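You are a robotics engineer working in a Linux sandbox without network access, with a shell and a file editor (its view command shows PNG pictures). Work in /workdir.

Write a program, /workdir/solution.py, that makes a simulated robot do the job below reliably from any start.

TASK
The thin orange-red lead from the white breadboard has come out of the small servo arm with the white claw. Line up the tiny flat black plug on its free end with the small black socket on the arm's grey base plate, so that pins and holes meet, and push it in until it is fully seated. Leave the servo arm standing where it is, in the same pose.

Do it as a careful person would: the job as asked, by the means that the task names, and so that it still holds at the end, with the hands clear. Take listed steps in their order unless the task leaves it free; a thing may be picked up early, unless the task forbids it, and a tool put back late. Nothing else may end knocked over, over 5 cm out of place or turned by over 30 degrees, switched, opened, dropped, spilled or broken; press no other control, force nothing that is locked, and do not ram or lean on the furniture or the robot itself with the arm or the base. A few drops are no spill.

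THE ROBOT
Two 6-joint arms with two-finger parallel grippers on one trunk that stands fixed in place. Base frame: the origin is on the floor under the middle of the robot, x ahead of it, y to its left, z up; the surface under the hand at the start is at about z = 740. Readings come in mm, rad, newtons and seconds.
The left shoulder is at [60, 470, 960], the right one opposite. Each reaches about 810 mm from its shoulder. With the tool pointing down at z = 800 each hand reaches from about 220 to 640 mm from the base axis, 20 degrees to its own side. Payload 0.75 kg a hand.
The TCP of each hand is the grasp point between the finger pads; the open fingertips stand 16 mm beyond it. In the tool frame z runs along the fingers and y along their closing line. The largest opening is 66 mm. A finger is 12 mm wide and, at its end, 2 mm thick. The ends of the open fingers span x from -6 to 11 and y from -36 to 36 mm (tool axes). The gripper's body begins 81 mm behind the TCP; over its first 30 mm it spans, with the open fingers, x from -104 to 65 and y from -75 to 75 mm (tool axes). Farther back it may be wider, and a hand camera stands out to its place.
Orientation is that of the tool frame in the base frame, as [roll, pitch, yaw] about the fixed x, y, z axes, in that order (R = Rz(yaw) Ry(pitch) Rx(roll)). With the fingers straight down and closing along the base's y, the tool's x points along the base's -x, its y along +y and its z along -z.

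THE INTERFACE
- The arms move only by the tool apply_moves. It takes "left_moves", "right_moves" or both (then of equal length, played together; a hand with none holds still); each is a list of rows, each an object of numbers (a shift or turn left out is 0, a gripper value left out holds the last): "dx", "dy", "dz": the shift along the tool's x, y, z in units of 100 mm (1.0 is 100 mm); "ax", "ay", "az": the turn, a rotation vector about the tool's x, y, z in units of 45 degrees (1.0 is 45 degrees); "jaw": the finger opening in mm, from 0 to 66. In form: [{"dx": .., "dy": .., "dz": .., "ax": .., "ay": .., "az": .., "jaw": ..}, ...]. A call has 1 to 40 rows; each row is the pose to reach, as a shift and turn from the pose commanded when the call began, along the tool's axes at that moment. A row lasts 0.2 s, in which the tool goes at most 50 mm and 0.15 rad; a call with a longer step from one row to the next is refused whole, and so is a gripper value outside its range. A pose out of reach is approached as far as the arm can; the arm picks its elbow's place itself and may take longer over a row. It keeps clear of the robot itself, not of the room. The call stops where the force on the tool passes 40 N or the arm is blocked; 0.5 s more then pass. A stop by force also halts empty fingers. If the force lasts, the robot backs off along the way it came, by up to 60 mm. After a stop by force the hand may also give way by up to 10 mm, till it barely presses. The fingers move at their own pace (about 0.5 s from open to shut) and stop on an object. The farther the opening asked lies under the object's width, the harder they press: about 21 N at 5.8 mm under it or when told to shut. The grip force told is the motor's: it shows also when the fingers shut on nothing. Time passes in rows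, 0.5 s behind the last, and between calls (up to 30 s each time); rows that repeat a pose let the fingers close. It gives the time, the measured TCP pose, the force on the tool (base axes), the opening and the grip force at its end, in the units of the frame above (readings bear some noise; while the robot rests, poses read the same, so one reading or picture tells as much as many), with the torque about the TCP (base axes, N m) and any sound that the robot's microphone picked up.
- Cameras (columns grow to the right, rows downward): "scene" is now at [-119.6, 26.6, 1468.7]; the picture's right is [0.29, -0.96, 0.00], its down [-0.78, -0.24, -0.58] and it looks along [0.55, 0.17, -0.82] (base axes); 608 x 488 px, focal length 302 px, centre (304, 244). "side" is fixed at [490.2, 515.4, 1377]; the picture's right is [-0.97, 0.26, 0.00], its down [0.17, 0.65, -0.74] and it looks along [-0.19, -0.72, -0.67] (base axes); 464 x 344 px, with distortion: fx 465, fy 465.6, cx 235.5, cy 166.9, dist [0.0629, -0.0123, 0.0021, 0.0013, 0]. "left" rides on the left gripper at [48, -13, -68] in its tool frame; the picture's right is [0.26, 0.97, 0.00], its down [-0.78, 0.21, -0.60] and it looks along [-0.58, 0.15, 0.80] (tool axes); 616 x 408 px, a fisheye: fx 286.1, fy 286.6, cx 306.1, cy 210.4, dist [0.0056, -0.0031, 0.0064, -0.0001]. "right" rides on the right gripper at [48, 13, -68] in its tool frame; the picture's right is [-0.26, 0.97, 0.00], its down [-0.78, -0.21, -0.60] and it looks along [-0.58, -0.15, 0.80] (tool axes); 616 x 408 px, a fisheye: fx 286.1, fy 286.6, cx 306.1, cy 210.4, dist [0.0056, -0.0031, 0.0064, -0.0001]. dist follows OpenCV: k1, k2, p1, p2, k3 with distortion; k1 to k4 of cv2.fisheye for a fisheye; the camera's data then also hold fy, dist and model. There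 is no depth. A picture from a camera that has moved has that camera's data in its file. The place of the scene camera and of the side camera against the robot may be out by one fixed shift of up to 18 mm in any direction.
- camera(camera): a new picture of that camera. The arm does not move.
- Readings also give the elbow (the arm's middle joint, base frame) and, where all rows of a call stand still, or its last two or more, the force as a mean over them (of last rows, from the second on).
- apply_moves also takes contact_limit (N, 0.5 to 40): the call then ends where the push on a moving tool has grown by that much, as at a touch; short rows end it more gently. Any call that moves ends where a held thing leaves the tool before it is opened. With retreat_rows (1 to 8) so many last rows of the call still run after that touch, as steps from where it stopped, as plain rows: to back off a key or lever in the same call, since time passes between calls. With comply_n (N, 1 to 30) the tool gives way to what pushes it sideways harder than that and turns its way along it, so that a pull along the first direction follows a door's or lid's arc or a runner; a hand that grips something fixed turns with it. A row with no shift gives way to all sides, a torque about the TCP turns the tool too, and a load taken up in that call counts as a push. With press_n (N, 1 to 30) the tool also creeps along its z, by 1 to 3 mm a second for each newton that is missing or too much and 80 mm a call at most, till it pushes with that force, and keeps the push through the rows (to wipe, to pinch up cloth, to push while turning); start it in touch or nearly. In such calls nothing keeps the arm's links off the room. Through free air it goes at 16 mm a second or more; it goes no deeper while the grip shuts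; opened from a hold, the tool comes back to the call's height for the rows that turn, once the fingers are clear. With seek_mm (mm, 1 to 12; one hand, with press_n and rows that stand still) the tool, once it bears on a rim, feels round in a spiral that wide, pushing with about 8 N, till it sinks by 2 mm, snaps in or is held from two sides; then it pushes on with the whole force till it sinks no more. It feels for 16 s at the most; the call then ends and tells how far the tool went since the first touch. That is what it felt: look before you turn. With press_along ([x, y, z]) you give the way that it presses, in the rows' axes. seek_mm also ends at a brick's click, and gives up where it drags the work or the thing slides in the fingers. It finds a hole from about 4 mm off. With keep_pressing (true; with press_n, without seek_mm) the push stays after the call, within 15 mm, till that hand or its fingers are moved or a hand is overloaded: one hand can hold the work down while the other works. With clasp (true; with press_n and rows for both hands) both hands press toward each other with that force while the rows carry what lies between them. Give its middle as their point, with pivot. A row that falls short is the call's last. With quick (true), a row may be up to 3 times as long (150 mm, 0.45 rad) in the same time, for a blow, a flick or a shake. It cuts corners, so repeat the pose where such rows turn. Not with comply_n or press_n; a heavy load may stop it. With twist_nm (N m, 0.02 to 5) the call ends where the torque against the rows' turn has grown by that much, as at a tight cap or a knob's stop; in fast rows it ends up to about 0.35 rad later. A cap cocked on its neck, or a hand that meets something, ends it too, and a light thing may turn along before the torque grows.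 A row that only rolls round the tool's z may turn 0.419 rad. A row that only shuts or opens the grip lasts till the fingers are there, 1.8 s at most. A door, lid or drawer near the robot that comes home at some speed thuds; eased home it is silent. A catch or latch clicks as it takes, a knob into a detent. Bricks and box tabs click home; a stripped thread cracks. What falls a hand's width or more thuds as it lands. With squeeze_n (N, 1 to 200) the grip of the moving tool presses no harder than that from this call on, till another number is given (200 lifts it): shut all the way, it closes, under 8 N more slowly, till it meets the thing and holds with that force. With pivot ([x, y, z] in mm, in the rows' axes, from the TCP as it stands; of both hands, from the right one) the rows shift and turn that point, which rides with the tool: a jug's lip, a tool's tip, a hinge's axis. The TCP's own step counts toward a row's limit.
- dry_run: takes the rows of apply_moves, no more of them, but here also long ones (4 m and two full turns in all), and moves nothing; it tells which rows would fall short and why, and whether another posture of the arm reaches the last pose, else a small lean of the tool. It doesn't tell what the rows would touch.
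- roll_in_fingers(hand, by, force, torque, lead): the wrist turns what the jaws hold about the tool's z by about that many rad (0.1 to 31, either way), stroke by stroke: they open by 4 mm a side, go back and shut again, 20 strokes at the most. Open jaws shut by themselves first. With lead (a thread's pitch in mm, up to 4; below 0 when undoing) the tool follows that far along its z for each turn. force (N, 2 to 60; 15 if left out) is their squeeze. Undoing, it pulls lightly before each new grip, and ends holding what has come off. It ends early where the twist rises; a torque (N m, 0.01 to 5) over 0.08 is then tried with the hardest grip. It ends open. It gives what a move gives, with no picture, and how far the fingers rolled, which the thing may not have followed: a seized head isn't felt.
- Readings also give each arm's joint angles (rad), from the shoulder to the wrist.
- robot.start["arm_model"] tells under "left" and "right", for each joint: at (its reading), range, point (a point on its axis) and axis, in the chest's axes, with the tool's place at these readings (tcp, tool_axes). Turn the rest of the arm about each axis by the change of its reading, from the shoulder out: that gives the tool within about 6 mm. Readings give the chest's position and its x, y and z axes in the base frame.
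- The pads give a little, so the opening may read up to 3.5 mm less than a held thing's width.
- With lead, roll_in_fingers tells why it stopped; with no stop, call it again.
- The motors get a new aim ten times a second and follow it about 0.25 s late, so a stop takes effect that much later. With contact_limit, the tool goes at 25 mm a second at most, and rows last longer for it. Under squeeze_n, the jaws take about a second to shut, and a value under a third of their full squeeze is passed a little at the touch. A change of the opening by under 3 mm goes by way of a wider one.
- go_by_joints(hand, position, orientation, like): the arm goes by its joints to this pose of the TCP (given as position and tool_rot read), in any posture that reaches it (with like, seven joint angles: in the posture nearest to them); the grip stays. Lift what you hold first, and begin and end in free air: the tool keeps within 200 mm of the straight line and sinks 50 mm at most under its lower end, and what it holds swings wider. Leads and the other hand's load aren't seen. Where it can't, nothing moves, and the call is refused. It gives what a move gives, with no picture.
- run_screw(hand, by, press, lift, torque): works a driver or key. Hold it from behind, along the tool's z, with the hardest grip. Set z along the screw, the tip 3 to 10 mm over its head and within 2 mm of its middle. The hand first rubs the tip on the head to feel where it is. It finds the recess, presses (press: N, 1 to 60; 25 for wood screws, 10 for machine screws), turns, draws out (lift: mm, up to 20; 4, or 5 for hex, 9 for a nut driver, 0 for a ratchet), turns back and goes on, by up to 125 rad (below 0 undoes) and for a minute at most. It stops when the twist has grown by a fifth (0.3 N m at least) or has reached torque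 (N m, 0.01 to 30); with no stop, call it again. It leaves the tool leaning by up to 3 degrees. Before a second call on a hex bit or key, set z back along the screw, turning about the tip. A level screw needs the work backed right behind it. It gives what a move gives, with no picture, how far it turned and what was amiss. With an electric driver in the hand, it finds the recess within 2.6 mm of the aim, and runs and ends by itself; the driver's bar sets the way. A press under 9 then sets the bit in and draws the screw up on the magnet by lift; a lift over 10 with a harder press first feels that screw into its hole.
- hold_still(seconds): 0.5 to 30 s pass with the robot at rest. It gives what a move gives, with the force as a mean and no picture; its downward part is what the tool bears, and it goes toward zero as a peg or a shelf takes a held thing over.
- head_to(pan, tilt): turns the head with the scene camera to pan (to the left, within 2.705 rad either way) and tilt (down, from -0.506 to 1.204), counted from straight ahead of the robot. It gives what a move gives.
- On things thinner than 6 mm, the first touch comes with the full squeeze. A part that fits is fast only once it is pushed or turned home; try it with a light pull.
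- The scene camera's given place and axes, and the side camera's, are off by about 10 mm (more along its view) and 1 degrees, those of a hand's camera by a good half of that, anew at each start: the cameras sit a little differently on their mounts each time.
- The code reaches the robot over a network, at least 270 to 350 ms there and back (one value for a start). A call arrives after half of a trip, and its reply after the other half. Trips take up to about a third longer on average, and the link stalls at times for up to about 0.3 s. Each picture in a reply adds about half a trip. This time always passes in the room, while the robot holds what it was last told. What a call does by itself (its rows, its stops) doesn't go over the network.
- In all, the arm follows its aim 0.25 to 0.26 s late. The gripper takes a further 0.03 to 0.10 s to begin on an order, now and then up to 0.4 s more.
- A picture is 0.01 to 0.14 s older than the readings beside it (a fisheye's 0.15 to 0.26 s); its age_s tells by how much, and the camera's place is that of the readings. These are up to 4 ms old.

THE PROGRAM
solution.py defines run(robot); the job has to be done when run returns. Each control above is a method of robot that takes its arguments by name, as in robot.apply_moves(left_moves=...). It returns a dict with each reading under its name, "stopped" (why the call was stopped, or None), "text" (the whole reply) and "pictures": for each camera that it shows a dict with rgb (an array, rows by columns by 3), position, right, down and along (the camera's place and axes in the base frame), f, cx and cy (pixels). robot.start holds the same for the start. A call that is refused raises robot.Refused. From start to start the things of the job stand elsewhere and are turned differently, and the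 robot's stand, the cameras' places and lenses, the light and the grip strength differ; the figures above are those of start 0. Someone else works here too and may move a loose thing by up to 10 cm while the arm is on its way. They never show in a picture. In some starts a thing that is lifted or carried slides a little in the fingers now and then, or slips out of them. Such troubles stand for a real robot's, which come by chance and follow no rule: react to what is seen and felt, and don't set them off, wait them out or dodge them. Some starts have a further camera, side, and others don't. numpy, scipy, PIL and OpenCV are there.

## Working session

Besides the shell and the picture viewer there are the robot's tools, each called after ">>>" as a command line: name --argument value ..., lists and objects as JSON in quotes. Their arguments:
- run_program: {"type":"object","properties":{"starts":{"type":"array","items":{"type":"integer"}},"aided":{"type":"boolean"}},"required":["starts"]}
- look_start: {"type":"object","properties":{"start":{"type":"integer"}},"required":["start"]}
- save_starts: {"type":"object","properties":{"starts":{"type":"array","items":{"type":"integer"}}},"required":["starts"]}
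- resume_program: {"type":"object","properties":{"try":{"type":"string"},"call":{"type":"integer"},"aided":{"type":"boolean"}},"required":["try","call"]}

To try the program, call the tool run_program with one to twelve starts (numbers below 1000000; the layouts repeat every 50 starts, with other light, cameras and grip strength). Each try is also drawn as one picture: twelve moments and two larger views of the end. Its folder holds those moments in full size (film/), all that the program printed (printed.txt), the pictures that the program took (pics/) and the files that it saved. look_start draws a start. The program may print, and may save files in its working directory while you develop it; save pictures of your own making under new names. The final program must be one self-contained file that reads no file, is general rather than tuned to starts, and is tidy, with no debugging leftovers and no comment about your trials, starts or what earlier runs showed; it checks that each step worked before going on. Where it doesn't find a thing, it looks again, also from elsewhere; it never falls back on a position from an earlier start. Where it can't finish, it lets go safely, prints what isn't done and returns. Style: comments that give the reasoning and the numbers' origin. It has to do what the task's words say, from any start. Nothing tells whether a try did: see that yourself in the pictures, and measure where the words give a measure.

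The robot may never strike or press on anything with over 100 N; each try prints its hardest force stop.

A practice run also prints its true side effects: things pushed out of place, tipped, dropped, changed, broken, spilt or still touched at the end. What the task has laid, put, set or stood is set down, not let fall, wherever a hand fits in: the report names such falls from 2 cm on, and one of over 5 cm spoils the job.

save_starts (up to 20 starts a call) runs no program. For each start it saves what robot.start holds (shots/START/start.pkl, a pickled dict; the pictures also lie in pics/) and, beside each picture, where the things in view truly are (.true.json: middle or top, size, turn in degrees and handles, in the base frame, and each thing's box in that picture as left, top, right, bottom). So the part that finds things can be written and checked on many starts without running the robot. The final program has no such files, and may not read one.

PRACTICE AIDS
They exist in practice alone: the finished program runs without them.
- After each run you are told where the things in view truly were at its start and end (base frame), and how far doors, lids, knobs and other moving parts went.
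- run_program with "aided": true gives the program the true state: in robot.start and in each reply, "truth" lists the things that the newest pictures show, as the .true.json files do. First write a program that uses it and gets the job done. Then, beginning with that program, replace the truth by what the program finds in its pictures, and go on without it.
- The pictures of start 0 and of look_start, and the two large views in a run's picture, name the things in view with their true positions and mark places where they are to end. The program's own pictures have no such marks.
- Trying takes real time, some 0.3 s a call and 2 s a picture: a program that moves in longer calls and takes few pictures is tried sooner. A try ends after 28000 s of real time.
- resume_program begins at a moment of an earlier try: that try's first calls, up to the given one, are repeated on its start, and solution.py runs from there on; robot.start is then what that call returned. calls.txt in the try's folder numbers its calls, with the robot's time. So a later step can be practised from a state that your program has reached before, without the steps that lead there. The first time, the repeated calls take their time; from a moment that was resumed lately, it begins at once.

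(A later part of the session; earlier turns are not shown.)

View /tmp/a.png

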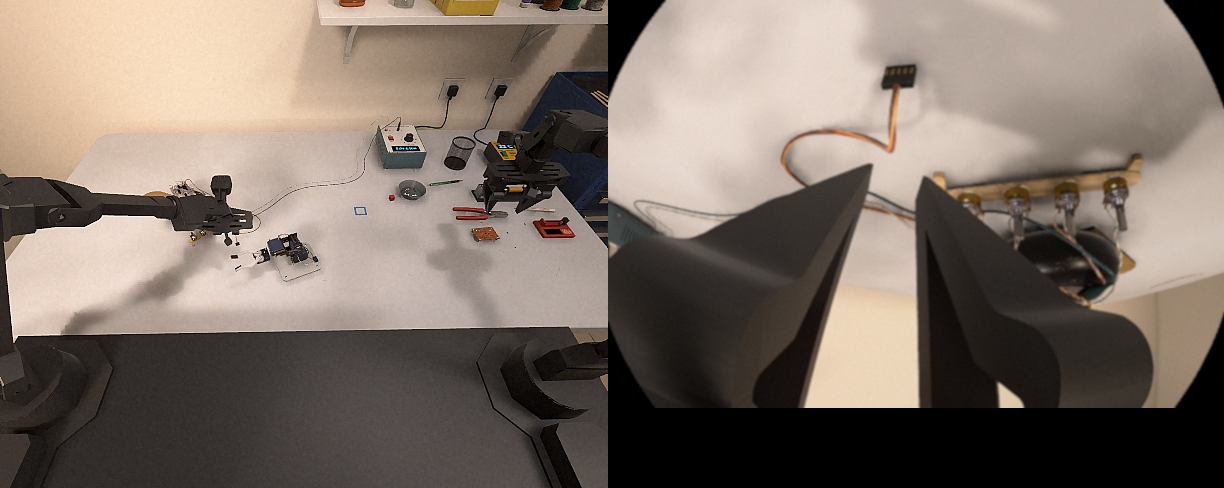

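>>> run_program --starts '[72859,407223,197858,290296,772065,949182,690838,3180,498341,949148,337295,89771]'

```text
start 72859: the program ran to its end; ended at 189 s after 91 calls; force stops 0; side effects: none; picture: runs/070_start72859/film.png
truly, at the start (base frame, mm): servo lead rig plug middle [397.0, -14.0, 746.0], turned -20.0 degrees; servo claw rig middle [523.0, -168.0, 765.0], turned -73.0 degrees; claw boom middle [528.0, -215.0, 826.0], turned to -0.0 degrees (shut -25.0, open 50.0); claw turntable middle [520.0, -169.0, 815.0], turned to -0.0 degrees (shut -75.0, open 75.0); claw wrist middle [547.0, -265.0, 815.0], turned to 0.0 degrees (shut -75.0, open 75.0); claw finger middle [545.0, -306.0, 828.0], turned to 17.5 degrees (shut 0.0, open 35.0); claw thumb middle [583.0, -295.0, 828.0], turned to 17.5 degrees (shut 0.0, open 35.0); servo lead middle [584.0, 120.0, 766.0]; knob board middle [622.0, 187.0, 760.0], turned -52.0 degrees; crocodile clip middle [650.0, 262.0, 800.0], turned -142.0 degrees; claw wire middle [666.0, 244.0, 798.0]; roll wire middle [653.0, 266.0, 793.0]; pan wire middle [655.0, 265.0, 794.0]; tilt wire middle [699.0, 230.0, 801.0]; crocodile clip middle [709.0, 188.0, 793.0], turned -142.0 degrees
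truly, at the end (base frame, mm): servo lead rig plug middle [527.0, -112.0, 762.0], turned -72.0 degrees; servo claw rig middle [523.0, -168.0, 765.0], turned -73.0 degrees; claw finger middle [546.0, -306.0, 828.0], turned to 17.5 degrees (shut 0.0, open 35.0); claw thumb middle [583.0, -295.0, 828.0], turned to 17.5 degrees (shut 0.0, open 35.0); claw wrist middle [547.0, -265.0, 815.0], turned to 0.0 degrees (shut -75.0, open 75.0); claw boom middle [528.0, -215.0, 826.0], turned to -0.1 degrees (shut -25.0, open 50.0); claw turntable middle [519.0, -169.0, 815.0], turned to -0.0 degrees (shut -75.0, open 75.0); stripboard middle [575.0, -695.0, 748.0], turned -84.0 degrees; pan knob middle [574.0, 219.0, 769.0], turned to 0.0 degrees (shut -150.0, open 150.0); crocodile clip middle [650.0, 262.0, 800.0], turned -142.0 degrees; pan wire middle [655.0, 265.0, 794.0]; claw wire middle [666.0, 244.0, 798.0]; roll knob middle [594.0, 194.0, 769.0], turned to 0.0 degrees (shut -150.0, open 150.0); pliers middle [657.0, -716.0, 748.0], turned -94.0 degrees; weight disc middle [699.0, 263.0, 768.0], turned -102.0 degrees; tilt wire middle [699.0, 230.0, 801.0]
truly, parts that move: claw boom turns from -25 (shut) to 50 (open) degrees: -0 at the start, -0.1 to -0 on the way, -0.1 at the end; claw turntable turns from -75 (shut) to 75 (open) degrees: -0 at the start, -0 to -0 on the way, -0 at the end; claw wrist turns from -75 (shut) to 75 (open) degrees: 0 at the start, 0 to 0 on the way, 0 at the end; claw finger turns from 0 (shut) to 35 (open) degrees: 17.5 at the start, 17.5 to 17.5 on the way, 17.5 at the end; claw thumb turns from 0 (shut) to 35 (open) degrees: 17.5 at the start, 17.5 to 17.5 on the way, 17.5 at the end; claw knob turns from -150 (shut) to 150 (open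) degrees: 0 at the start, 0 to 0 on the way, 0 at the end; tilt knob turns from -150 (shut) to 150 (open) degrees: -50 at the start, -50 to -50 on the way, -50 at the end; roll knob turns from -150 (shut) to 150 (open) degrees: -0 at the start, -0 to -0 on the way, 0 at the end

start 407223: the program ran to its end; ended at 211 s after 91 calls; force stops 0; side effects: none; picture: runs/070_start407223/film.png
truly, at the start (base frame, mm): servo lead rig plug middle [529.0, -12.0, 746.0], turned -73.0 degrees; servo claw rig middle [406.0, -9.0, 765.0], turned 70.0 degrees; claw thumb middle [434.0, 128.0, 828.0], turned to 17.5 degrees (shut 0.0, open 35.0); claw finger middle [471.0, 115.0, 828.0], turned to 17.5 degrees (shut 0.0, open 35.0); claw wrist middle [446.0, 83.0, 815.0], turned to 0.0 degrees (shut -75.0, open 75.0); claw boom middle [430.0, 32.0, 826.0], turned to -0.0 degrees (shut -25.0, open 50.0); claw turntable middle [409.0, -10.0, 815.0], turned to -0.0 degrees (shut -75.0, open 75.0); pan knob middle [524.0, 219.0, 769.0], turned to 0.0 degrees (shut -150.0, open 150.0); roll knob middle [544.0, 194.0, 769.0], turned to -0.0 degrees (shut -150.0, open 150.0); tilt knob middle [563.0, 169.0, 769.0], turned to -50.0 degrees (shut -150.0, open 150.0); knob board middle [572.0, 187.0, 760.0], turned -52.0 degrees; claw knob middle [583.0, 144.0, 769.0], turned to 0.0 degrees (shut -150.0, open 150.0); crocodile clip middle [600.0, 262.0, 800.0], turned -142.0 degrees; roll wire middle [603.0, 266.0, 793.0]; pan wire middle [605.0, 265.0, 794.0]; claw wire middle [616.0, 244.0, 798.0]
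truly, at the end (base frame, mm): servo lead rig plug middle [369.0, -51.0, 762.0], turned 64.0 degrees; servo claw rig middle [406.0, -9.0, 765.0], turned 70.0 degrees; crocodile clip middle [599.0, 263.0, 800.0], turned -143.0 degrees; stripboard middle [525.0, -695.0, 748.0], turned -84.0 degrees; roll wire middle [603.0, 266.0, 793.0]; pan wire middle [605.0, 265.0, 794.0]; pan knob middle [524.0, 219.0, 769.0], turned to -0.0 degrees (shut -150.0, open 150.0); claw wire middle [616.0, 245.0, 798.0]; claw thumb middle [434.0, 128.0, 828.0], turned to 17.5 degrees (shut 0.0, open 35.0); roll knob middle [544.0, 194.0, 769.0], turned to -0.0 degrees (shut -150.0, open 150.0); timer chip middle [663.0, 259.0, 804.0], turned -143.0 degrees; claw finger middle [471.0, 115.0, 828.0], turned to 17.5 degrees (shut 0.0, open 35.0); pliers middle [607.0, -715.0, 748.0], turned -94.0 degrees; test cube middle [700.0, -435.0, 748.0], turned -78.0 degrees; weight disc middle [648.0, 263.0, 768.0], turned -102.0 degrees; tilt wire middle [648.0, 230.0, 801.0]
truly, parts that move: claw thumb turns from 0 (shut) to 35 (open) degrees: 17.5 at the start, 17.5 to 17.5 on the way, 17.5 at the end; claw finger turns from 0 (shut) to 35 (open) degrees: 17.5 at the start, 17.5 to 17.5 on the way, 17.5 at the end; claw wrist turns from -75 (shut) to 75 (open) degrees: 0 at the start, 0 to 0.1 on the way, 0.1 at the end; claw boom turns from -25 (shut) to 50 (open) degrees: -0 at the start, -0.2 to -0 on the way, -0.2 at the end; claw turntable turns from -75 (shut) to 75 (open) degrees: -0 at the start, -0 to -0 on the way, 0 at the end; pan knob turns from -150 (shut) to 150 (open) degrees: 0 at the start, 0 to 0 on the way, -0 at the end; roll knob turns from -150 (shut) to 150 (open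) degrees: -0 at the start, -0 to -0 on the way, -0 at the end; tilt knob turns from -150 (shut) to 150 (open) degrees: -50 at the start, -50 to -50 on the way, -50 at the end

start 197858: the program ran to its end; ended at 196 s after 93 calls; force stops 0; side effects: none; picture: runs/070_start197858/film.png
truly, at the start (base frame, mm): servo lead rig plug middle [435.0, 144.0, 746.0], turned 71.0 degrees; servo claw rig middle [448.0, -88.0, 765.0], turned -63.0 degrees; claw turntable middle [445.0, -90.0, 815.0], turned to -0.0 degrees (shut -75.0, open 75.0); claw boom middle [461.0, -134.0, 826.0], turned to -0.0 degrees (shut -25.0, open 50.0); claw wrist middle [488.0, -180.0, 815.0], turned to 0.0 degrees (shut -75.0, open 75.0); claw finger middle [493.0, -221.0, 828.0], turned to 17.5 degrees (shut 0.0, open 35.0); claw thumb middle [528.0, -203.0, 828.0], turned to 17.5 degrees (shut 0.0, open 35.0); pan knob middle [524.0, 269.0, 769.0], turned to 0.0 degrees (shut -150.0, open 150.0); knob board middle [572.0, 237.0, 760.0], turned -52.0 degrees; crocodile clip middle [600.0, 312.0, 800.0], turned -142.0 degrees; claw wire middle [616.0, 294.0, 798.0]; roll wire middle [603.0, 316.0, 793.0]; pan wire middle [605.0, 315.0, 794.0]; servo lead middle [612.0, 183.0, 759.0]; tilt wire middle [649.0, 280.0, 801.0]; crocodile clip middle [659.0, 238.0, 793.0], turned -142.0 degrees
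truly, at the end (base frame, mm): servo lead rig plug middle [443.0, -32.0, 762.0], turned -64.0 degrees; servo claw rig middle [448.0, -88.0, 765.0], turned -63.0 degrees; claw finger middle [493.0, -221.0, 828.0], turned to 17.5 degrees (shut 0.0, open 35.0); crocodile clip middle [600.0, 312.0, 800.0], turned -142.0 degrees; stripboard middle [525.0, -645.0, 748.0], turned -84.0 degrees; roll wire middle [603.0, 316.0, 793.0]; pan wire middle [605.0, 315.0, 794.0]; claw thumb middle [528.0, -203.0, 828.0], turned to 17.5 degrees (shut 0.0, open 35.0); claw wire middle [616.0, 294.0, 798.0]; claw wrist middle [488.0, -180.0, 815.0], turned to 0.0 degrees (shut -75.0, open 75.0); tilt wire middle [649.0, 280.0, 801.0]; pliers middle [607.0, -666.0, 748.0], turned -94.0 degrees; weight disc middle [649.0, 313.0, 768.0], turned -102.0 degrees; knob board middle [572.0, 237.0, 760.0], turned -52.0 degrees; claw boom middle [461.0, -134.0, 826.0], turned to -0.1 degrees (shut -25.0, open 50.0); breadboard middle [684.0, 321.0, 806.0], turned -142.0 degrees
truly, parts that move: claw turntable turns from -75 (shut) to 75 (open) degrees: -0 at the start, -0 to -0 on the way, -0 at the end; claw boom turns from -25 (shut) to 50 (open) degrees: -0 at the start, -0.1 to -0 on the way, -0.1 at the end; claw wrist turns from -75 (shut) to 75 (open) degrees: 0 at the start, 0 to 0 on the way, 0 at the end; claw finger turns from 0 (shut) to 35 (open) degrees: 17.5 at the start, 17.5 to 17.5 on the way, 17.5 at the end; claw thumb turns from 0 (shut) to 35 (open) degrees: 17.5 at the start, 17.5 to 17.5 on the way, 17.5 at the end; pan knob turns from -150 (shut) to 150 (open) degrees: 0 at the start, 0 to 0 on the way, 0 at the end; claw knob turns from -150 (shut) to 150 (open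) degrees: 0 at the start, 0 to 0 on the way, 0 at the end; roll knob turns from -150 (shut) to 150 (open) degrees: -0 at the start, -0 to -0 on the way, -0 at the end

start 290296: the program ran to its end; ended at 197 s after 96 calls; force stops 0; side effects: none; picture: runs/070_start290296/film.png
truly, at the start (base frame, mm): servo lead rig plug middle [363.0, 11.0, 746.0], turned -84.0 degrees; servo claw rig middle [408.0, -87.0, 765.0], turned -153.0 degrees; claw thumb middle [294.0, -168.0, 828.0], turned to 17.5 degrees (shut 0.0, open 35.0); claw boom middle [362.0, -100.0, 826.0], turned to -0.0 degrees (shut -25.0, open 50.0); claw finger middle [276.0, -133.0, 828.0], turned to 17.5 degrees (shut 0.0, open 35.0); claw wrist middle [316.0, -127.0, 815.0], turned to 0.0 degrees (shut -75.0, open 75.0); claw turntable middle [406.0, -84.0, 815.0], turned to -0.0 degrees (shut -75.0, open 75.0); roll knob middle [494.0, 194.0, 769.0], turned to -0.0 degrees (shut -150.0, open 150.0); pan knob middle [474.0, 219.0, 769.0], turned to 0.0 degrees (shut -150.0, open 150.0); tilt knob middle [513.0, 169.0, 769.0], turned to -50.0 degrees (shut -150.0, open 150.0); claw knob middle [533.0, 144.0, 769.0], turned to 0.0 degrees (shut -150.0, open 150.0); knob board middle [522.0, 187.0, 760.0], turned -52.0 degrees; servo lead middle [553.0, 129.0, 759.0]; crocodile clip middle [550.0, 262.0, 800.0], turned -142.0 degrees; claw wire middle [566.0, 244.0, 798.0]; roll wire middle [553.0, 266.0, 793.0]
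truly, at the end (base frame, mm): servo lead rig plug middle [464.0, -82.0, 762.0], turned -158.0 degrees; servo claw rig middle [408.0, -87.0, 765.0], turned -152.0 degrees; crocodile clip middle [550.0, 262.0, 800.0], turned -142.0 degrees; pan wire middle [555.0, 265.0, 794.0]; claw thumb middle [294.0, -169.0, 827.0], turned to 17.5 degrees (shut 0.0, open 35.0); stripboard middle [475.0, -695.0, 748.0], turned -84.0 degrees; test cube middle [650.0, -435.0, 748.0], turned -78.0 degrees; fibreboard base plate middle [632.0, 351.0, 742.0], turned -113.0 degrees; breadboard middle [634.0, 271.0, 806.0], turned -142.0 degrees; weight disc middle [598.0, 263.0, 768.0], turned -102.0 degrees; claw finger middle [276.0, -134.0, 827.0], turned to 17.5 degrees (shut 0.0, open 35.0); pliers middle [557.0, -715.0, 748.0], turned -94.0 degrees; claw wrist middle [316.0, -128.0, 814.0], turned to 0.0 degrees (shut -75.0, open 75.0); screw dish middle [680.0, -510.0, 753.0], turned -90.0 degrees; claw boom middle [362.0, -100.0, 825.0], turned to -0.7 degrees (shut -25.0, open 50.0); knob board middle [522.0, 187.0, 760.0], turned -52.0 degrees
truly, parts that move: claw thumb turns from 0 (shut) to 35 (open) degrees: 17.5 at the start, 17.5 to 17.5 on the way, 17.5 at the end; claw boom turns from -25 (shut) to 50 (open) degrees: -0 at the start, -1.5 to -0 on the way, -0.7 at the end; claw finger turns from 0 (shut) to 35 (open) degrees: 17.5 at the start, 17.5 to 17.5 on the way, 17.5 at the end; claw wrist turns from -75 (shut) to 75 (open) degrees: 0 at the start, 0 to 0 on the way, 0 at the end; claw turntable turns from -75 (shut) to 75 (open) degrees: -0 at the start, -0 to 1.5 on the way, 0 at the end; roll knob turns from -150 (shut) to 150 (open) degrees: -0 at the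 start, -0 to -0 on the way, -0 at the end; pan knob turns from -150 (shut) to 150 (open) degrees: 0 at the start, 0 to 0 on the way, 0 at the end; tilt knob turns from -150 (shut) to 150 (open) degrees: -50 at the start, -50 to -50 on the way, -50 at the end

start 772065: the program ran to its end; ended at 191 s after 91 calls; force stops 0; side effects: none; picture: runs/070_start772065/film.png
truly, at the start (base frame, mm): servo lead rig plug middle [320.0, 96.0, 746.0], turned -55.0 degrees; servo claw rig middle [473.0, -77.0, 765.0], turned -105.0 degrees; claw boom middle [452.0, -120.0, 826.0], turned to -0.0 degrees (shut -25.0, open 50.0); claw finger middle [418.0, -206.0, 828.0], turned to 17.5 degrees (shut 0.0, open 35.0); claw wrist middle [441.0, -172.0, 815.0], turned to 0.0 degrees (shut -75.0, open 75.0); claw thumb middle [457.0, -216.0, 828.0], turned to 17.5 degrees (shut 0.0, open 35.0); claw turntable middle [470.0, -76.0, 815.0], turned to -0.0 degrees (shut -75.0, open 75.0); servo lead middle [527.0, 222.0, 765.0]; roll knob middle [544.0, 294.0, 769.0], turned to -0.0 degrees (shut -150.0, open 150.0); pan knob middle [524.0, 319.0, 769.0], turned to 0.0 degrees (shut -150.0, open 150.0); tilt knob middle [563.0, 269.0, 769.0], turned to -50.0 degrees (shut -150.0, open 150.0); knob board middle [572.0, 287.0, 760.0], turned -52.0 degrees; crocodile clip middle [600.0, 362.0, 800.0], turned -142.0 degrees; claw wire middle [616.0, 344.0, 798.0]; roll wire middle [603.0, 366.0, 793.0]; pan wire middle [605.0, 365.0, 794.0]
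truly, at the end (base frame, mm): servo lead rig plug middle [506.0, -32.0, 762.0], turned -111.0 degrees; servo claw rig middle [473.0, -77.0, 765.0], turned -105.0 degrees; stripboard middle [525.0, -595.0, 748.0], turned -84.0 degrees; crocodile clip middle [600.0, 362.0, 800.0], turned -142.0 degrees; claw thumb middle [457.0, -216.0, 828.0], turned to 17.5 degrees (shut 0.0, open 35.0); claw finger middle [419.0, -206.0, 828.0], turned to 17.5 degrees (shut 0.0, open 35.0); claw wrist middle [442.0, -172.0, 815.0], turned to 0.0 degrees (shut -75.0, open 75.0); pliers middle [607.0, -616.0, 748.0], turned -94.0 degrees; knob board middle [572.0, 287.0, 760.0], turned -52.0 degrees; weight disc middle [649.0, 363.0, 768.0], turned -102.0 degrees; breadboard middle [684.0, 371.0, 806.0], turned -142.0 degrees; crocodile clip middle [659.0, 288.0, 793.0], turned -142.0 degrees; fibreboard base plate middle [682.0, 451.0, 742.0], turned -113.0 degrees; claw boom middle [452.0, -120.0, 826.0], turned to -0.2 degrees (shut -25.0, open 50.0); test cube middle [700.0, -335.0, 748.0], turned -78.0 degrees; screw dish middle [730.0, -410.0, 753.0], turned -90.0 degrees
truly, parts that move: claw boom turns from -25 (shut) to 50 (open) degrees: -0 at the start, -0.2 to -0 on the way, -0.2 at the end; claw finger turns from 0 (shut) to 35 (open) degrees: 17.5 at the start, 17.5 to 17.5 on the way, 17.5 at the end; claw wrist turns from -75 (shut) to 75 (open) degrees: 0 at the start, 0 to 0 on the way, 0 at the end; claw thumb turns from 0 (shut) to 35 (open) degrees: 17.5 at the start, 17.5 to 17.5 on the way, 17.5 at the end; claw turntable turns from -75 (shut) to 75 (open) degrees: -0 at the start, -0 to -0 on the way, 0 at the end; roll knob turns from -150 (shut) to 150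 (open) degrees: -0 at the start, -0 to -0 on the way, 0 at the end; pan knob turns from -150 (shut) to 150 (open) degrees: 0 at the start, 0 to 0 on the way, 0 at the end; tilt knob turns from -150 (shut) to 150 (open) degrees: -50 at the start, -50 to -50 on the way, -50 at the end

start 949182: the program ran to its end; ended at 262 s after 125 calls; force stops 0; side effects: none; picture: runs/070_start949182/film.png
truly, at the start (base frame, mm): servo lead rig plug middle [597.0, 71.0, 746.0], turned -179.0 degrees; servo claw rig middle [429.0, -41.0, 765.0], turned 4.0 degrees; claw turntable middle [429.0, -45.0, 815.0], turned to -0.0 degrees (shut -75.0, open 75.0); claw boom middle [476.0, -47.0, 826.0], turned to -0.0 degrees (shut -25.0, open 50.0); claw wrist middle [529.0, -40.0, 815.0], turned to 0.0 degrees (shut -75.0, open 75.0); claw finger middle [569.0, -51.0, 828.0], turned to 17.5 degrees (shut 0.0, open 35.0); claw thumb middle [566.0, -12.0, 828.0], turned to 17.5 degrees (shut 0.0, open 35.0); pan knob middle [574.0, 269.0, 769.0], turned to 0.0 degrees (shut -150.0, open 150.0); roll knob middle [594.0, 244.0, 769.0], turned to -0.0 degrees (shut -150.0, open 150.0); tilt knob middle [613.0, 219.0, 769.0], turned to -50.0 degrees (shut -150.0, open 150.0); knob board middle [622.0, 237.0, 760.0], turned -52.0 degrees; claw knob middle [633.0, 194.0, 769.0], turned to 0.0 degrees (shut -150.0, open 150.0); crocodile clip middle [650.0, 312.0, 800.0], turned -142.0 degrees
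truly, at the end (base frame, mm): servo lead rig plug middle [376.0, -24.0, 762.0], turned 1.0 degrees; servo claw rig middle [429.0, -41.0, 765.0], turned 4.0 degrees; pan knob middle [562.0, 268.0, 769.0], turned to -0.0 degrees (shut -150.0, open 150.0); stripboard middle [575.0, -645.0, 748.0], turned -84.0 degrees; crocodile clip middle [642.0, 302.0, 800.0], turned -150.0 degrees; roll wire middle [645.0, 305.0, 793.0]; pan wire middle [647.0, 305.0, 794.0]; roll knob middle [578.0, 241.0, 769.0], turned to -0.0 degrees (shut -150.0, open 150.0); claw wire middle [656.0, 283.0, 798.0]; tilt knob middle [595.0, 214.0, 769.0], turned to -50.0 degrees (shut -150.0, open 150.0); knob board middle [606.0, 231.0, 760.0], turned -58.0 degrees; pliers middle [657.0, -666.0, 748.0], turned -94.0 degrees; tilt wire middle [686.0, 264.0, 801.0]; weight disc middle [698.0, 313.0, 768.0], turned -102.0 degrees; breadboard middle [727.0, 300.0, 806.0], turned -150.0 degrees; claw knob middle [612.0, 187.0, 769.0], turned to -0.0 degrees (shut -150.0, open 150.0)
truly, parts that move: claw turntable turns from -75 (shut) to 75 (open) degrees: -0 at the start, -0 to -0 on the way, 0 at the end; claw boom turns from -25 (shut) to 50 (open) degrees: -0 at the start, -0.1 to -0 on the way, -0.1 at the end; claw wrist turns from -75 (shut) to 75 (open) degrees: 0 at the start, 0 to 0 on the way, 0 at the end; claw finger turns from 0 (shut) to 35 (open) degrees: 17.5 at the start, 17.5 to 17.5 on the way, 17.5 at the end; claw thumb turns from 0 (shut) to 35 (open) degrees: 17.5 at the start, 17.5 to 17.5 on the way, 17.5 at the end; pan knob turns from -150 (shut) to 150 (open) degrees: 0 at the start, 0 to 0 on the way, -0 at the end; roll knob turns from -150 (shut) to 150 (open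) degrees: -0 at the start, -0 to -0 on the way, -0 at the end; tilt knob turns from -150 (shut) to 150 (open) degrees: -50 at the start, -50 to -50 on the way, -50 at the end

start 690838: the program ran to its end; ended at 394 s after 168 calls; force stops 0; side effects: none; picture: runs/070_start690838/film.png
truly, at the start (base frame, mm): servo lead rig plug middle [463.0, 129.0, 746.0], turned -151.0 degrees; servo claw rig middle [405.0, -131.0, 765.0], turned 76.0 degrees; claw boom middle [425.0, -88.0, 826.0], turned to -0.0 degrees (shut -25.0, open 50.0); claw turntable middle [408.0, -132.0, 815.0], turned to -0.0 degrees (shut -75.0, open 75.0); claw wrist middle [435.0, -35.0, 815.0], turned to 0.0 degrees (shut -75.0, open 75.0); claw thumb middle [419.0, 8.0, 828.0], turned to 17.5 degrees (shut 0.0, open 35.0); claw finger middle [457.0, -1.0, 828.0], turned to 17.5 degrees (shut 0.0, open 35.0); pan knob middle [524.0, 269.0, 769.0], turned to 0.0 degrees (shut -150.0, open 150.0); roll knob middle [544.0, 244.0, 769.0], turned to -0.0 degrees (shut -150.0, open 150.0); knob board middle [572.0, 237.0, 760.0], turned -52.0 degrees; crocodile clip middle [600.0, 312.0, 800.0], turned -142.0 degrees; claw wire middle [616.0, 294.0, 798.0]; roll wire middle [603.0, 316.0, 793.0]; pan wire middle [605.0, 315.0, 794.0]; servo lead middle [637.0, 190.0, 758.0]; crocodile clip middle [659.0, 238.0, 793.0], turned -142.0 degrees
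truly, at the end (base frame, mm): servo lead rig plug middle [372.0, -177.0, 762.0], turned 75.0 degrees; servo claw rig middle [405.0, -131.0, 765.0], turned 76.0 degrees; stripboard middle [525.0, -645.0, 748.0], turned -84.0 degrees; crocodile clip middle [585.0, 267.0, 802.0], turned -166.0 degrees; pan wire middle [591.0, 268.0, 794.0]; pliers middle [607.0, -666.0, 748.0], turned -94.0 degrees; knob board middle [528.0, 212.0, 760.0], turned -77.0 degrees; claw turntable middle [408.0, -132.0, 815.0], turned to -0.0 degrees (shut -75.0, open 75.0); weight disc middle [649.0, 313.0, 768.0], turned -102.0 degrees; tilt wire middle [616.0, 217.0, 798.0]; fibreboard base plate middle [682.0, 400.0, 742.0], turned -113.0 degrees; test cube middle [700.0, -385.0, 748.0], turned -78.0 degrees; claw boom middle [425.0, -88.0, 826.0], turned to -0.2 degrees (shut -25.0, open 50.0); breadboard middle [666.0, 240.0, 802.0], turned -166.0 degrees; screw dish middle [730.0, -460.0, 753.0], turned -90.0 degrees; crocodile clip middle [607.0, 178.0, 780.0], turned -166.0 degrees
truly, parts that move: claw boom turns from -25 (shut) to 50 (open) degrees: -0 at the start, -0.2 to -0 on the way, -0.2 at the end; claw turntable turns from -75 (shut) to 75 (open) degrees: -0 at the start, -0 to -0 on the way, -0 at the end; claw wrist turns from -75 (shut) to 75 (open) degrees: 0 at the start, 0 to 0.1 on the way, 0.1 at the end; claw thumb turns from 0 (shut) to 35 (open) degrees: 17.5 at the start, 17.5 to 17.5 on the way, 17.5 at the end; claw finger turns from 0 (shut) to 35 (open) degrees: 17.5 at the start, 17.5 to 17.5 on the way, 17.5 at the end; pan knob turns from -150 (shut) to 150 (open) degrees: 0 at the start, 0 to 0 on the way, -0 at the end; roll knob turns from -150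 (shut) to 150 (open) degrees: -0 at the start, -0 to -0 on the way, -0 at the end; tilt knob turns from -150 (shut) to 150 (open) degrees: -50 at the start, -50 to -50 on the way, -50 at the end
The socket lies at the end of the lead's reach, so the breadboard may have been drawn along.

start 3180: the program ran to its end; ended at 199 s after 95 calls; force stops 0; side effects: none; picture: runs/070_start3180/film.png
truly, at the start (base frame, mm): servo claw rig middle [445.0, -106.0, 765.0], turned -66.0 degrees; claw turntable middle [442.0, -108.0, 815.0], turned to -0.0 degrees (shut -75.0, open 75.0); claw boom middle [456.0, -152.0, 826.0], turned to -0.0 degrees (shut -25.0, open 50.0); claw finger middle [484.0, -241.0, 828.0], turned to 17.5 degrees (shut 0.0, open 35.0); claw wrist middle [480.0, -200.0, 815.0], turned to 0.0 degrees (shut -75.0, open 75.0); claw thumb middle [520.0, -224.0, 828.0], turned to 17.5 degrees (shut 0.0, open 35.0); tilt knob middle [563.0, 269.0, 769.0], turned to -50.0 degrees (shut -150.0, open 150.0); roll knob middle [544.0, 294.0, 769.0], turned to -0.0 degrees (shut -150.0, open 150.0); pan knob middle [524.0, 319.0, 769.0], turned to 0.0 degrees (shut -150.0, open 150.0); knob board middle [572.0, 287.0, 760.0], turned -52.0 degrees; servo lead middle [641.0, 190.0, 757.0]; crocodile clip middle [600.0, 362.0, 800.0], turned -142.0 degrees; claw wire middle [616.0, 344.0, 798.0]; crocodile clip middle [659.0, 288.0, 793.0], turned -142.0 degrees; roll wire middle [603.0, 366.0, 793.0]; pan wire middle [605.0, 365.0, 794.0]
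truly, at the end (base frame, mm): servo lead rig plug middle [443.0, -50.0, 762.0], turned -70.0 degrees; servo claw rig middle [445.0, -106.0, 765.0], turned -66.0 degrees; claw finger middle [484.0, -241.0, 828.0], turned to 17.5 degrees (shut 0.0, open 35.0); stripboard middle [525.0, -595.0, 748.0], turned -84.0 degrees; crocodile clip middle [600.0, 362.0, 800.0], turned -142.0 degrees; roll wire middle [603.0, 366.0, 793.0]; pan wire middle [605.0, 365.0, 794.0]; claw thumb middle [520.0, -224.0, 828.0], turned to 17.5 degrees (shut 0.0, open 35.0); claw wire middle [616.0, 344.0, 798.0]; claw wrist middle [480.0, -200.0, 815.0], turned to 0.1 degrees (shut -75.0, open 75.0); pliers middle [607.0, -616.0, 748.0], turned -94.0 degrees; knob board middle [572.0, 287.0, 760.0], turned -52.0 degrees; tilt wire middle [649.0, 330.0, 801.0]; claw boom middle [456.0, -152.0, 826.0], turned to -0.2 degrees (shut -25.0, open 50.0); weight disc middle [649.0, 363.0, 768.0], turned -102.0 degrees; breadboard middle [684.0, 371.0, 806.0], turned -142.0 degrees
truly, parts that move: claw turntable turns from -75 (shut) to 75 (open) degrees: -0 at the start, -0 to -0 on the way, -0 at the end; claw boom turns from -25 (shut) to 50 (open) degrees: -0 at the start, -0.2 to -0 on the way, -0.2 at the end; claw finger turns from 0 (shut) to 35 (open) degrees: 17.5 at the start, 17.5 to 17.5 on the way, 17.5 at the end; claw wrist turns from -75 (shut) to 75 (open) degrees: 0 at the start, 0 to 0.1 on the way, 0.1 at the end; claw thumb turns from 0 (shut) to 35 (open) degrees: 17.5 at the start, 17.5 to 17.5 on the way, 17.5 at the end; tilt knob turns from -150 (shut) to 150 (open) degrees: -50 at the start, -50 to -50 on the way, -50 at the end; roll knob turns from -150 (shut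) to 150 (open) degrees: -0 at the start, -0 to -0 on the way, -0 at the end; pan knob turns from -150 (shut) to 150 (open) degrees: 0 at the start, 0 to 0 on the way, 0 at the end

start 498341: the program ran to its end; ended at 180 s after 90 calls; force stops 0; side effects: none; picture: runs/070_start498341/film.png
truly, at the start (base frame, mm): servo lead rig plug middle [389.0, 101.0, 746.0], turned -147.0 degrees; servo claw rig middle [462.0, -88.0, 765.0], turned -136.0 degrees; claw finger middle [349.0, -171.0, 828.0], turned to 17.5 degrees (shut 0.0, open 35.0); claw thumb middle [377.0, -199.0, 828.0], turned to 17.5 degrees (shut 0.0, open 35.0); claw wrist middle [386.0, -153.0, 815.0], turned to 0.0 degrees (shut -75.0, open 75.0); claw boom middle [422.0, -114.0, 826.0], turned to -0.0 degrees (shut -25.0, open 50.0); claw turntable middle [460.0, -85.0, 815.0], turned to -0.0 degrees (shut -75.0, open 75.0)
truly, at the end (base frame, mm): servo lead rig plug middle [514.0, -66.0, 762.0], turned -141.0 degrees; servo claw rig middle [462.0, -88.0, 765.0], turned -135.0 degrees; claw thumb middle [377.0, -199.0, 828.0], turned to 17.5 degrees (shut 0.0, open 35.0); stripboard middle [575.0, -595.0, 748.0], turned -84.0 degrees; claw finger middle [349.0, -171.0, 828.0], turned to 17.5 degrees (shut 0.0, open 35.0); claw wrist middle [386.0, -154.0, 815.0], turned to 0.0 degrees (shut -75.0, open 75.0); knob board middle [622.0, 287.0, 760.0], turned -52.0 degrees; pliers middle [657.0, -615.0, 748.0], turned -94.0 degrees; claw boom middle [422.0, -114.0, 826.0], turned to -0.1 degrees (shut -25.0, open 50.0); weight disc middle [698.0, 363.0, 768.0], turned -102.0 degrees; breadboard middle [734.0, 371.0, 806.0], turned -142.0 degrees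; claw turntable middle [459.0, -85.0, 815.0], turned to 0.0 degrees (shut -75.0, open 75.0); fibreboard base plate middle [732.0, 451.0, 742.0], turned -113.0 degrees
truly, parts that move: claw finger turns from 0 (shut) to 35 (open) degrees: 17.5 at the start, 17.5 to 17.5 on the way, 17.5 at the end; claw thumb turns from 0 (shut) to 35 (open) degrees: 17.5 at the start, 17.5 to 17.5 on the way, 17.5 at the end; claw wrist turns from -75 (shut) to 75 (open) degrees: 0 at the start, 0 to 0 on the way, 0 at the end; claw boom turns from -25 (shut) to 50 (open) degrees: -0 at the start, -0.1 to -0 on the way, -0.1 at the end; claw turntable turns from -75 (shut) to 75 (open) degrees: -0 at the start, -0 to -0 on the way, 0 at the end; claw knob turns from -150 (shut) to 150 (open) degrees: 0 at the start, 0 to 0 on the way, 0 at the end; roll knob turns from -150 (shut) to 150 (open) degrees: -0 at the start, -0 to -0 on the way, -0 at the end; tilt knob turns from -150 (shut) to 150 (open) degrees: -50 at the start, -50 to -50 on the way, -50 at the end

start 949148: the program ran to its end; ended at 241 s after 144 calls; force stops 0; side effects: none; picture: runs/070_start949148/film.png
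truly, at the start (base frame, mm): servo lead rig plug middle [292.0, 140.0, 746.0], turned 124.0 degrees; servo claw rig middle [414.0, 40.0, 765.0], turned 55.0 degrees; claw turntable middle [417.0, 38.0, 815.0], turned to -0.0 degrees (shut -75.0, open 75.0); claw boom middle [448.0, 73.0, 826.0], turned to -0.0 degrees (shut -25.0, open 50.0); crocodile clip middle [550.0, 362.0, 800.0], turned -142.0 degrees; claw wrist middle [476.0, 118.0, 815.0], turned to 0.0 degrees (shut -75.0, open 75.0); pan knob middle [474.0, 319.0, 769.0], turned to 0.0 degrees (shut -150.0, open 150.0); roll wire middle [553.0, 366.0, 793.0]; pan wire middle [555.0, 365.0, 794.0]; claw wire middle [566.0, 344.0, 798.0]; claw thumb middle [477.0, 165.0, 828.0], turned to 17.5 degrees (shut 0.0, open 35.0); roll knob middle [494.0, 294.0, 769.0], turned to -0.0 degrees (shut -150.0, open 150.0); tilt knob middle [513.0, 269.0, 769.0], turned to -50.0 degrees (shut -150.0, open 150.0); claw finger middle [510.0, 142.0, 828.0], turned to 17.5 degrees (shut 0.0, open 35.0); tilt wire middle [599.0, 330.0, 801.0]; timer chip middle [613.0, 359.0, 804.0], turned -142.0 degrees
truly, at the end (base frame, mm): servo lead rig plug middle [367.0, 9.0, 762.0], turned 55.0 degrees; servo claw rig middle [414.0, 40.0, 765.0], turned 55.0 degrees; crocodile clip middle [550.0, 362.0, 800.0], turned -142.0 degrees; pan wire middle [555.0, 365.0, 794.0]; pan knob middle [474.0, 319.0, 769.0], turned to 0.0 degrees (shut -150.0, open 150.0); stripboard middle [475.0, -595.0, 748.0], turned -84.0 degrees; roll knob middle [494.0, 294.0, 769.0], turned to -0.0 degrees (shut -150.0, open 150.0); pliers middle [557.0, -616.0, 748.0], turned -94.0 degrees; tilt knob middle [513.0, 269.0, 769.0], turned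 to -50.0 degrees (shut -150.0, open 150.0); weight disc middle [598.0, 363.0, 768.0], turned -102.0 degrees; breadboard middle [634.0, 371.0, 806.0], turned -142.0 degrees; knob board middle [522.0, 287.0, 760.0], turned -52.0 degrees; crocodile clip middle [608.0, 288.0, 793.0], turned -142.0 degrees; fibreboard base plate middle [632.0, 450.0, 742.0], turned -113.0 degrees; claw thumb middle [477.0, 165.0, 827.0], turned to 17.5 degrees (shut 0.0, open 35.0); servo lead middle [514.0, 183.0, 776.0]
truly, parts that move: claw turntable turns from -75 (shut) to 75 (open) degrees: -0 at the start, -0 to -0 on the way, 0 at the end; claw boom turns from -25 (shut) to 50 (open) degrees: -0 at the start, -0.5 to -0 on the way, -0.5 at the end; claw wrist turns from -75 (shut) to 75 (open) degrees: 0 at the start, 0 to 0.2 on the way, 0.2 at the end; pan knob turns from -150 (shut) to 150 (open) degrees: 0 at the start, 0 to 0 on the way, 0 at the end; claw thumb turns from 0 (shut) to 35 (open) degrees: 17.5 at the start, 17.5 to 17.5 on the way, 17.5 at the end; roll knob turns from -150 (shut) to 150 (open) degrees: -0 at the start, -0 to -0 on the way, -0 at the end; tilt knob turns from -150 (shut) to 150 (open) degrees: -50 at the start, -50 to -50 on the way, -50 at the end; claw finger turns from 0 (shut) to 35 (open) degrees: 17.5 at the start, 17.5 to 17.5 on the way, 17.5 at the end

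start 337295: the program ran to its end; ended at 274 s after 134 calls; force stops 0; side effects: none; picture: runs/070_start337295/film.png
truly, at the start (base frame, mm): servo lead rig plug middle [334.0, -60.0, 746.0], turned -163.0 degrees; servo claw rig middle [467.0, -159.0, 765.0], turned 130.0 degrees; claw thumb middle [363.0, -65.0, 828.0], turned to 17.5 degrees (shut 0.0, open 35.0); claw finger middle [393.0, -40.0, 828.0], turned to 17.5 degrees (shut 0.0, open 35.0); claw wrist middle [408.0, -78.0, 815.0], turned to 0.0 degrees (shut -75.0, open 75.0); claw boom middle [444.0, -117.0, 826.0], turned to -0.0 degrees (shut -25.0, open 50.0); claw turntable middle [470.0, -157.0, 815.0], turned to -0.0 degrees (shut -75.0, open 75.0); servo lead middle [538.0, 95.0, 766.0]; pan knob middle [524.0, 219.0, 769.0], turned to 0.0 degrees (shut -150.0, open 150.0); knob board middle [572.0, 187.0, 760.0], turned -52.0 degrees
truly, at the end (base frame, mm): servo lead rig plug middle [484.0, -213.0, 762.0], turned 130.0 degrees; servo claw rig middle [467.0, -159.0, 765.0], turned 130.0 degrees; stripboard middle [525.0, -695.0, 748.0], turned -84.0 degrees; claw turntable middle [470.0, -157.0, 815.0], turned to 0.0 degrees (shut -75.0, open 75.0); claw boom middle [444.0, -117.0, 826.0], turned to -0.1 degrees (shut -25.0, open 50.0); test cube middle [700.0, -435.0, 748.0], turned -78.0 degrees; pliers middle [607.0, -716.0, 748.0], turned -94.0 degrees; weight disc middle [649.0, 263.0, 768.0], turned -102.0 degrees; knob board middle [550.0, 183.0, 760.0], turned -60.0 degrees; fibreboard base plate middle [682.0, 350.0, 742.0], turned -113.0 degrees; breadboard middle [673.0, 250.0, 806.0], turned -150.0 degrees; claw wrist middle [408.0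, -78.0, 815.0], turned to 0.0 degrees (shut -75.0, open 75.0); screw dish middle [730.0, -510.0, 753.0], turned -90.0 degrees; claw thumb middle [363.0, -65.0, 828.0], turned to 17.5 degrees (shut 0.0, open 35.0)
truly, parts that move: claw thumb turns from 0 (shut) to 35 (open) degrees: 17.5 at the start, 17.5 to 17.5 on the way, 17.5 at the end; claw finger turns from 0 (shut) to 35 (open) degrees: 17.5 at the start, 17.5 to 17.5 on the way, 17.5 at the end; claw wrist turns from -75 (shut) to 75 (open) degrees: 0 at the start, 0 to 0 on the way, 0 at the end; claw boom turns from -25 (shut) to 50 (open) degrees: -0 at the start, -0.1 to -0 on the way, -0.1 at the end; claw turntable turns from -75 (shut) to 75 (open) degrees: -0 at the start, -0 to -0 on the way, 0 at the end; pan knob turns from -150 (shut) to 150 (open) degrees: 0 at the start, 0 to 0 on the way, 0 at the end; claw knob turns from -150 (shut) to 150 (open) degrees: 0 at the start, 0 to 0 on the way, 0 at the end; tilt knob turns from -150 (shut) to 150 (open) degrees: -50 at the start, -50 to -50 on the way, -50 at the end
The socket lies at the end of the lead's reach, so the breadboard may have been drawn along.

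start 89771: the program ran to its end; ended at 188 s after 92 calls; force stops 0; side effects: none; picture: runs/070_start89771/film.png
truly, at the start (base frame, mm): servo lead rig plug middle [386.0, 103.0, 746.0], turned 165.0 degrees; servo claw rig middle [362.0, 3.0, 765.0], turned 154.0 degrees; claw boom middle [324.0, 31.0, 826.0], turned to -0.0 degrees (shut -25.0, open 50.0); claw thumb middle [228.0, 45.0, 828.0], turned to 17.5 degrees (shut 0.0, open 35.0); claw finger middle [245.0, 80.0, 828.0], turned to 17.5 degrees (shut 0.0, open 35.0); claw turntable middle [364.0, 6.0, 815.0], turned to -0.0 degrees (shut -75.0, open 75.0); claw wrist middle [274.0, 52.0, 815.0], turned to 0.0 degrees (shut -75.0, open 75.0); knob board middle [572.0, 237.0, 760.0], turned -52.0 degrees; crocodile clip middle [600.0, 312.0, 800.0], turned -142.0 degrees; roll wire middle [603.0, 316.0, 793.0]; pan wire middle [605.0, 315.0, 794.0]; claw wire middle [616.0, 294.0, 798.0]
truly, at the end (base frame, mm): servo lead rig plug middle [398.0, -37.0, 762.0], turned 150.0 degrees; servo claw rig middle [360.0, 4.0, 765.0], turned 155.0 degrees; stripboard middle [525.0, -645.0, 748.0], turned -84.0 degrees; crocodile clip middle [600.0, 312.0, 800.0], turned -142.0 degrees; pliers middle [607.0, -666.0, 748.0], turned -94.0 degrees; weight disc middle [648.0, 313.0, 768.0], turned -102.0 degrees; knob board middle [572.0, 237.0, 760.0], turned -52.0 degrees; breadboard middle [684.0, 321.0, 806.0], turned -142.0 degrees; fibreboard base plate middle [682.0, 400.0, 742.0], turned -113.0 degrees; test cube middle [700.0, -385.0, 748.0], turned -78.0 degrees; crocodile clip middle [658.0, 238.0, 793.0], turned -142.0 degrees; screw dish middle [730.0, -460.0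, 753.0], turned -90.0 degrees; claw finger middle [242.0, 80.0, 828.0], turned to 17.5 degrees (shut 0.0, open 35.0)
truly, parts that move: claw boom turns from -25 (shut) to 50 (open) degrees: -0 at the start, -0.2 to -0 on the way, -0.2 at the end; claw thumb turns from 0 (shut) to 35 (open) degrees: 17.5 at the start, 17.5 to 17.5 on the way, 17.5 at the end; claw finger turns from 0 (shut) to 35 (open) degrees: 17.5 at the start, 17.5 to 17.5 on the way, 17.5 at the end; claw turntable turns from -75 (shut) to 75 (open) degrees: -0 at the start, -0 to -0 on the way, 0 at the end; claw wrist turns from -75 (shut) to 75 (open) degrees: 0 at the start, 0 to 0.1 on the way, 0.1 at the end; pan knob turns from -150 (shut) to 150 (open) degrees: 0 at the start, 0 to 0 on the way, 0 at the end; roll knob turns from -150 (shut) to 150 (open) degrees: -0 at the start, -0 to -0 on the way, -0 at the end; tilt knob turns from -150 (shut) to 150 (open) degrees: -50 at the start, -50 to -50 on the way, -50 at the end
```

```bash
python - <<'E'
import random
random.seed()
L=[25,26,27,29,31,33,34,36,39,43,47]; random.shuffle(L)
print([random.randrange(20,20000)*50+l for l in L])
E
```

```text
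[849739, 143981, 921629, 912826, 783747, 85377, 942484, 950025, 521183, 629243, 521786]
```

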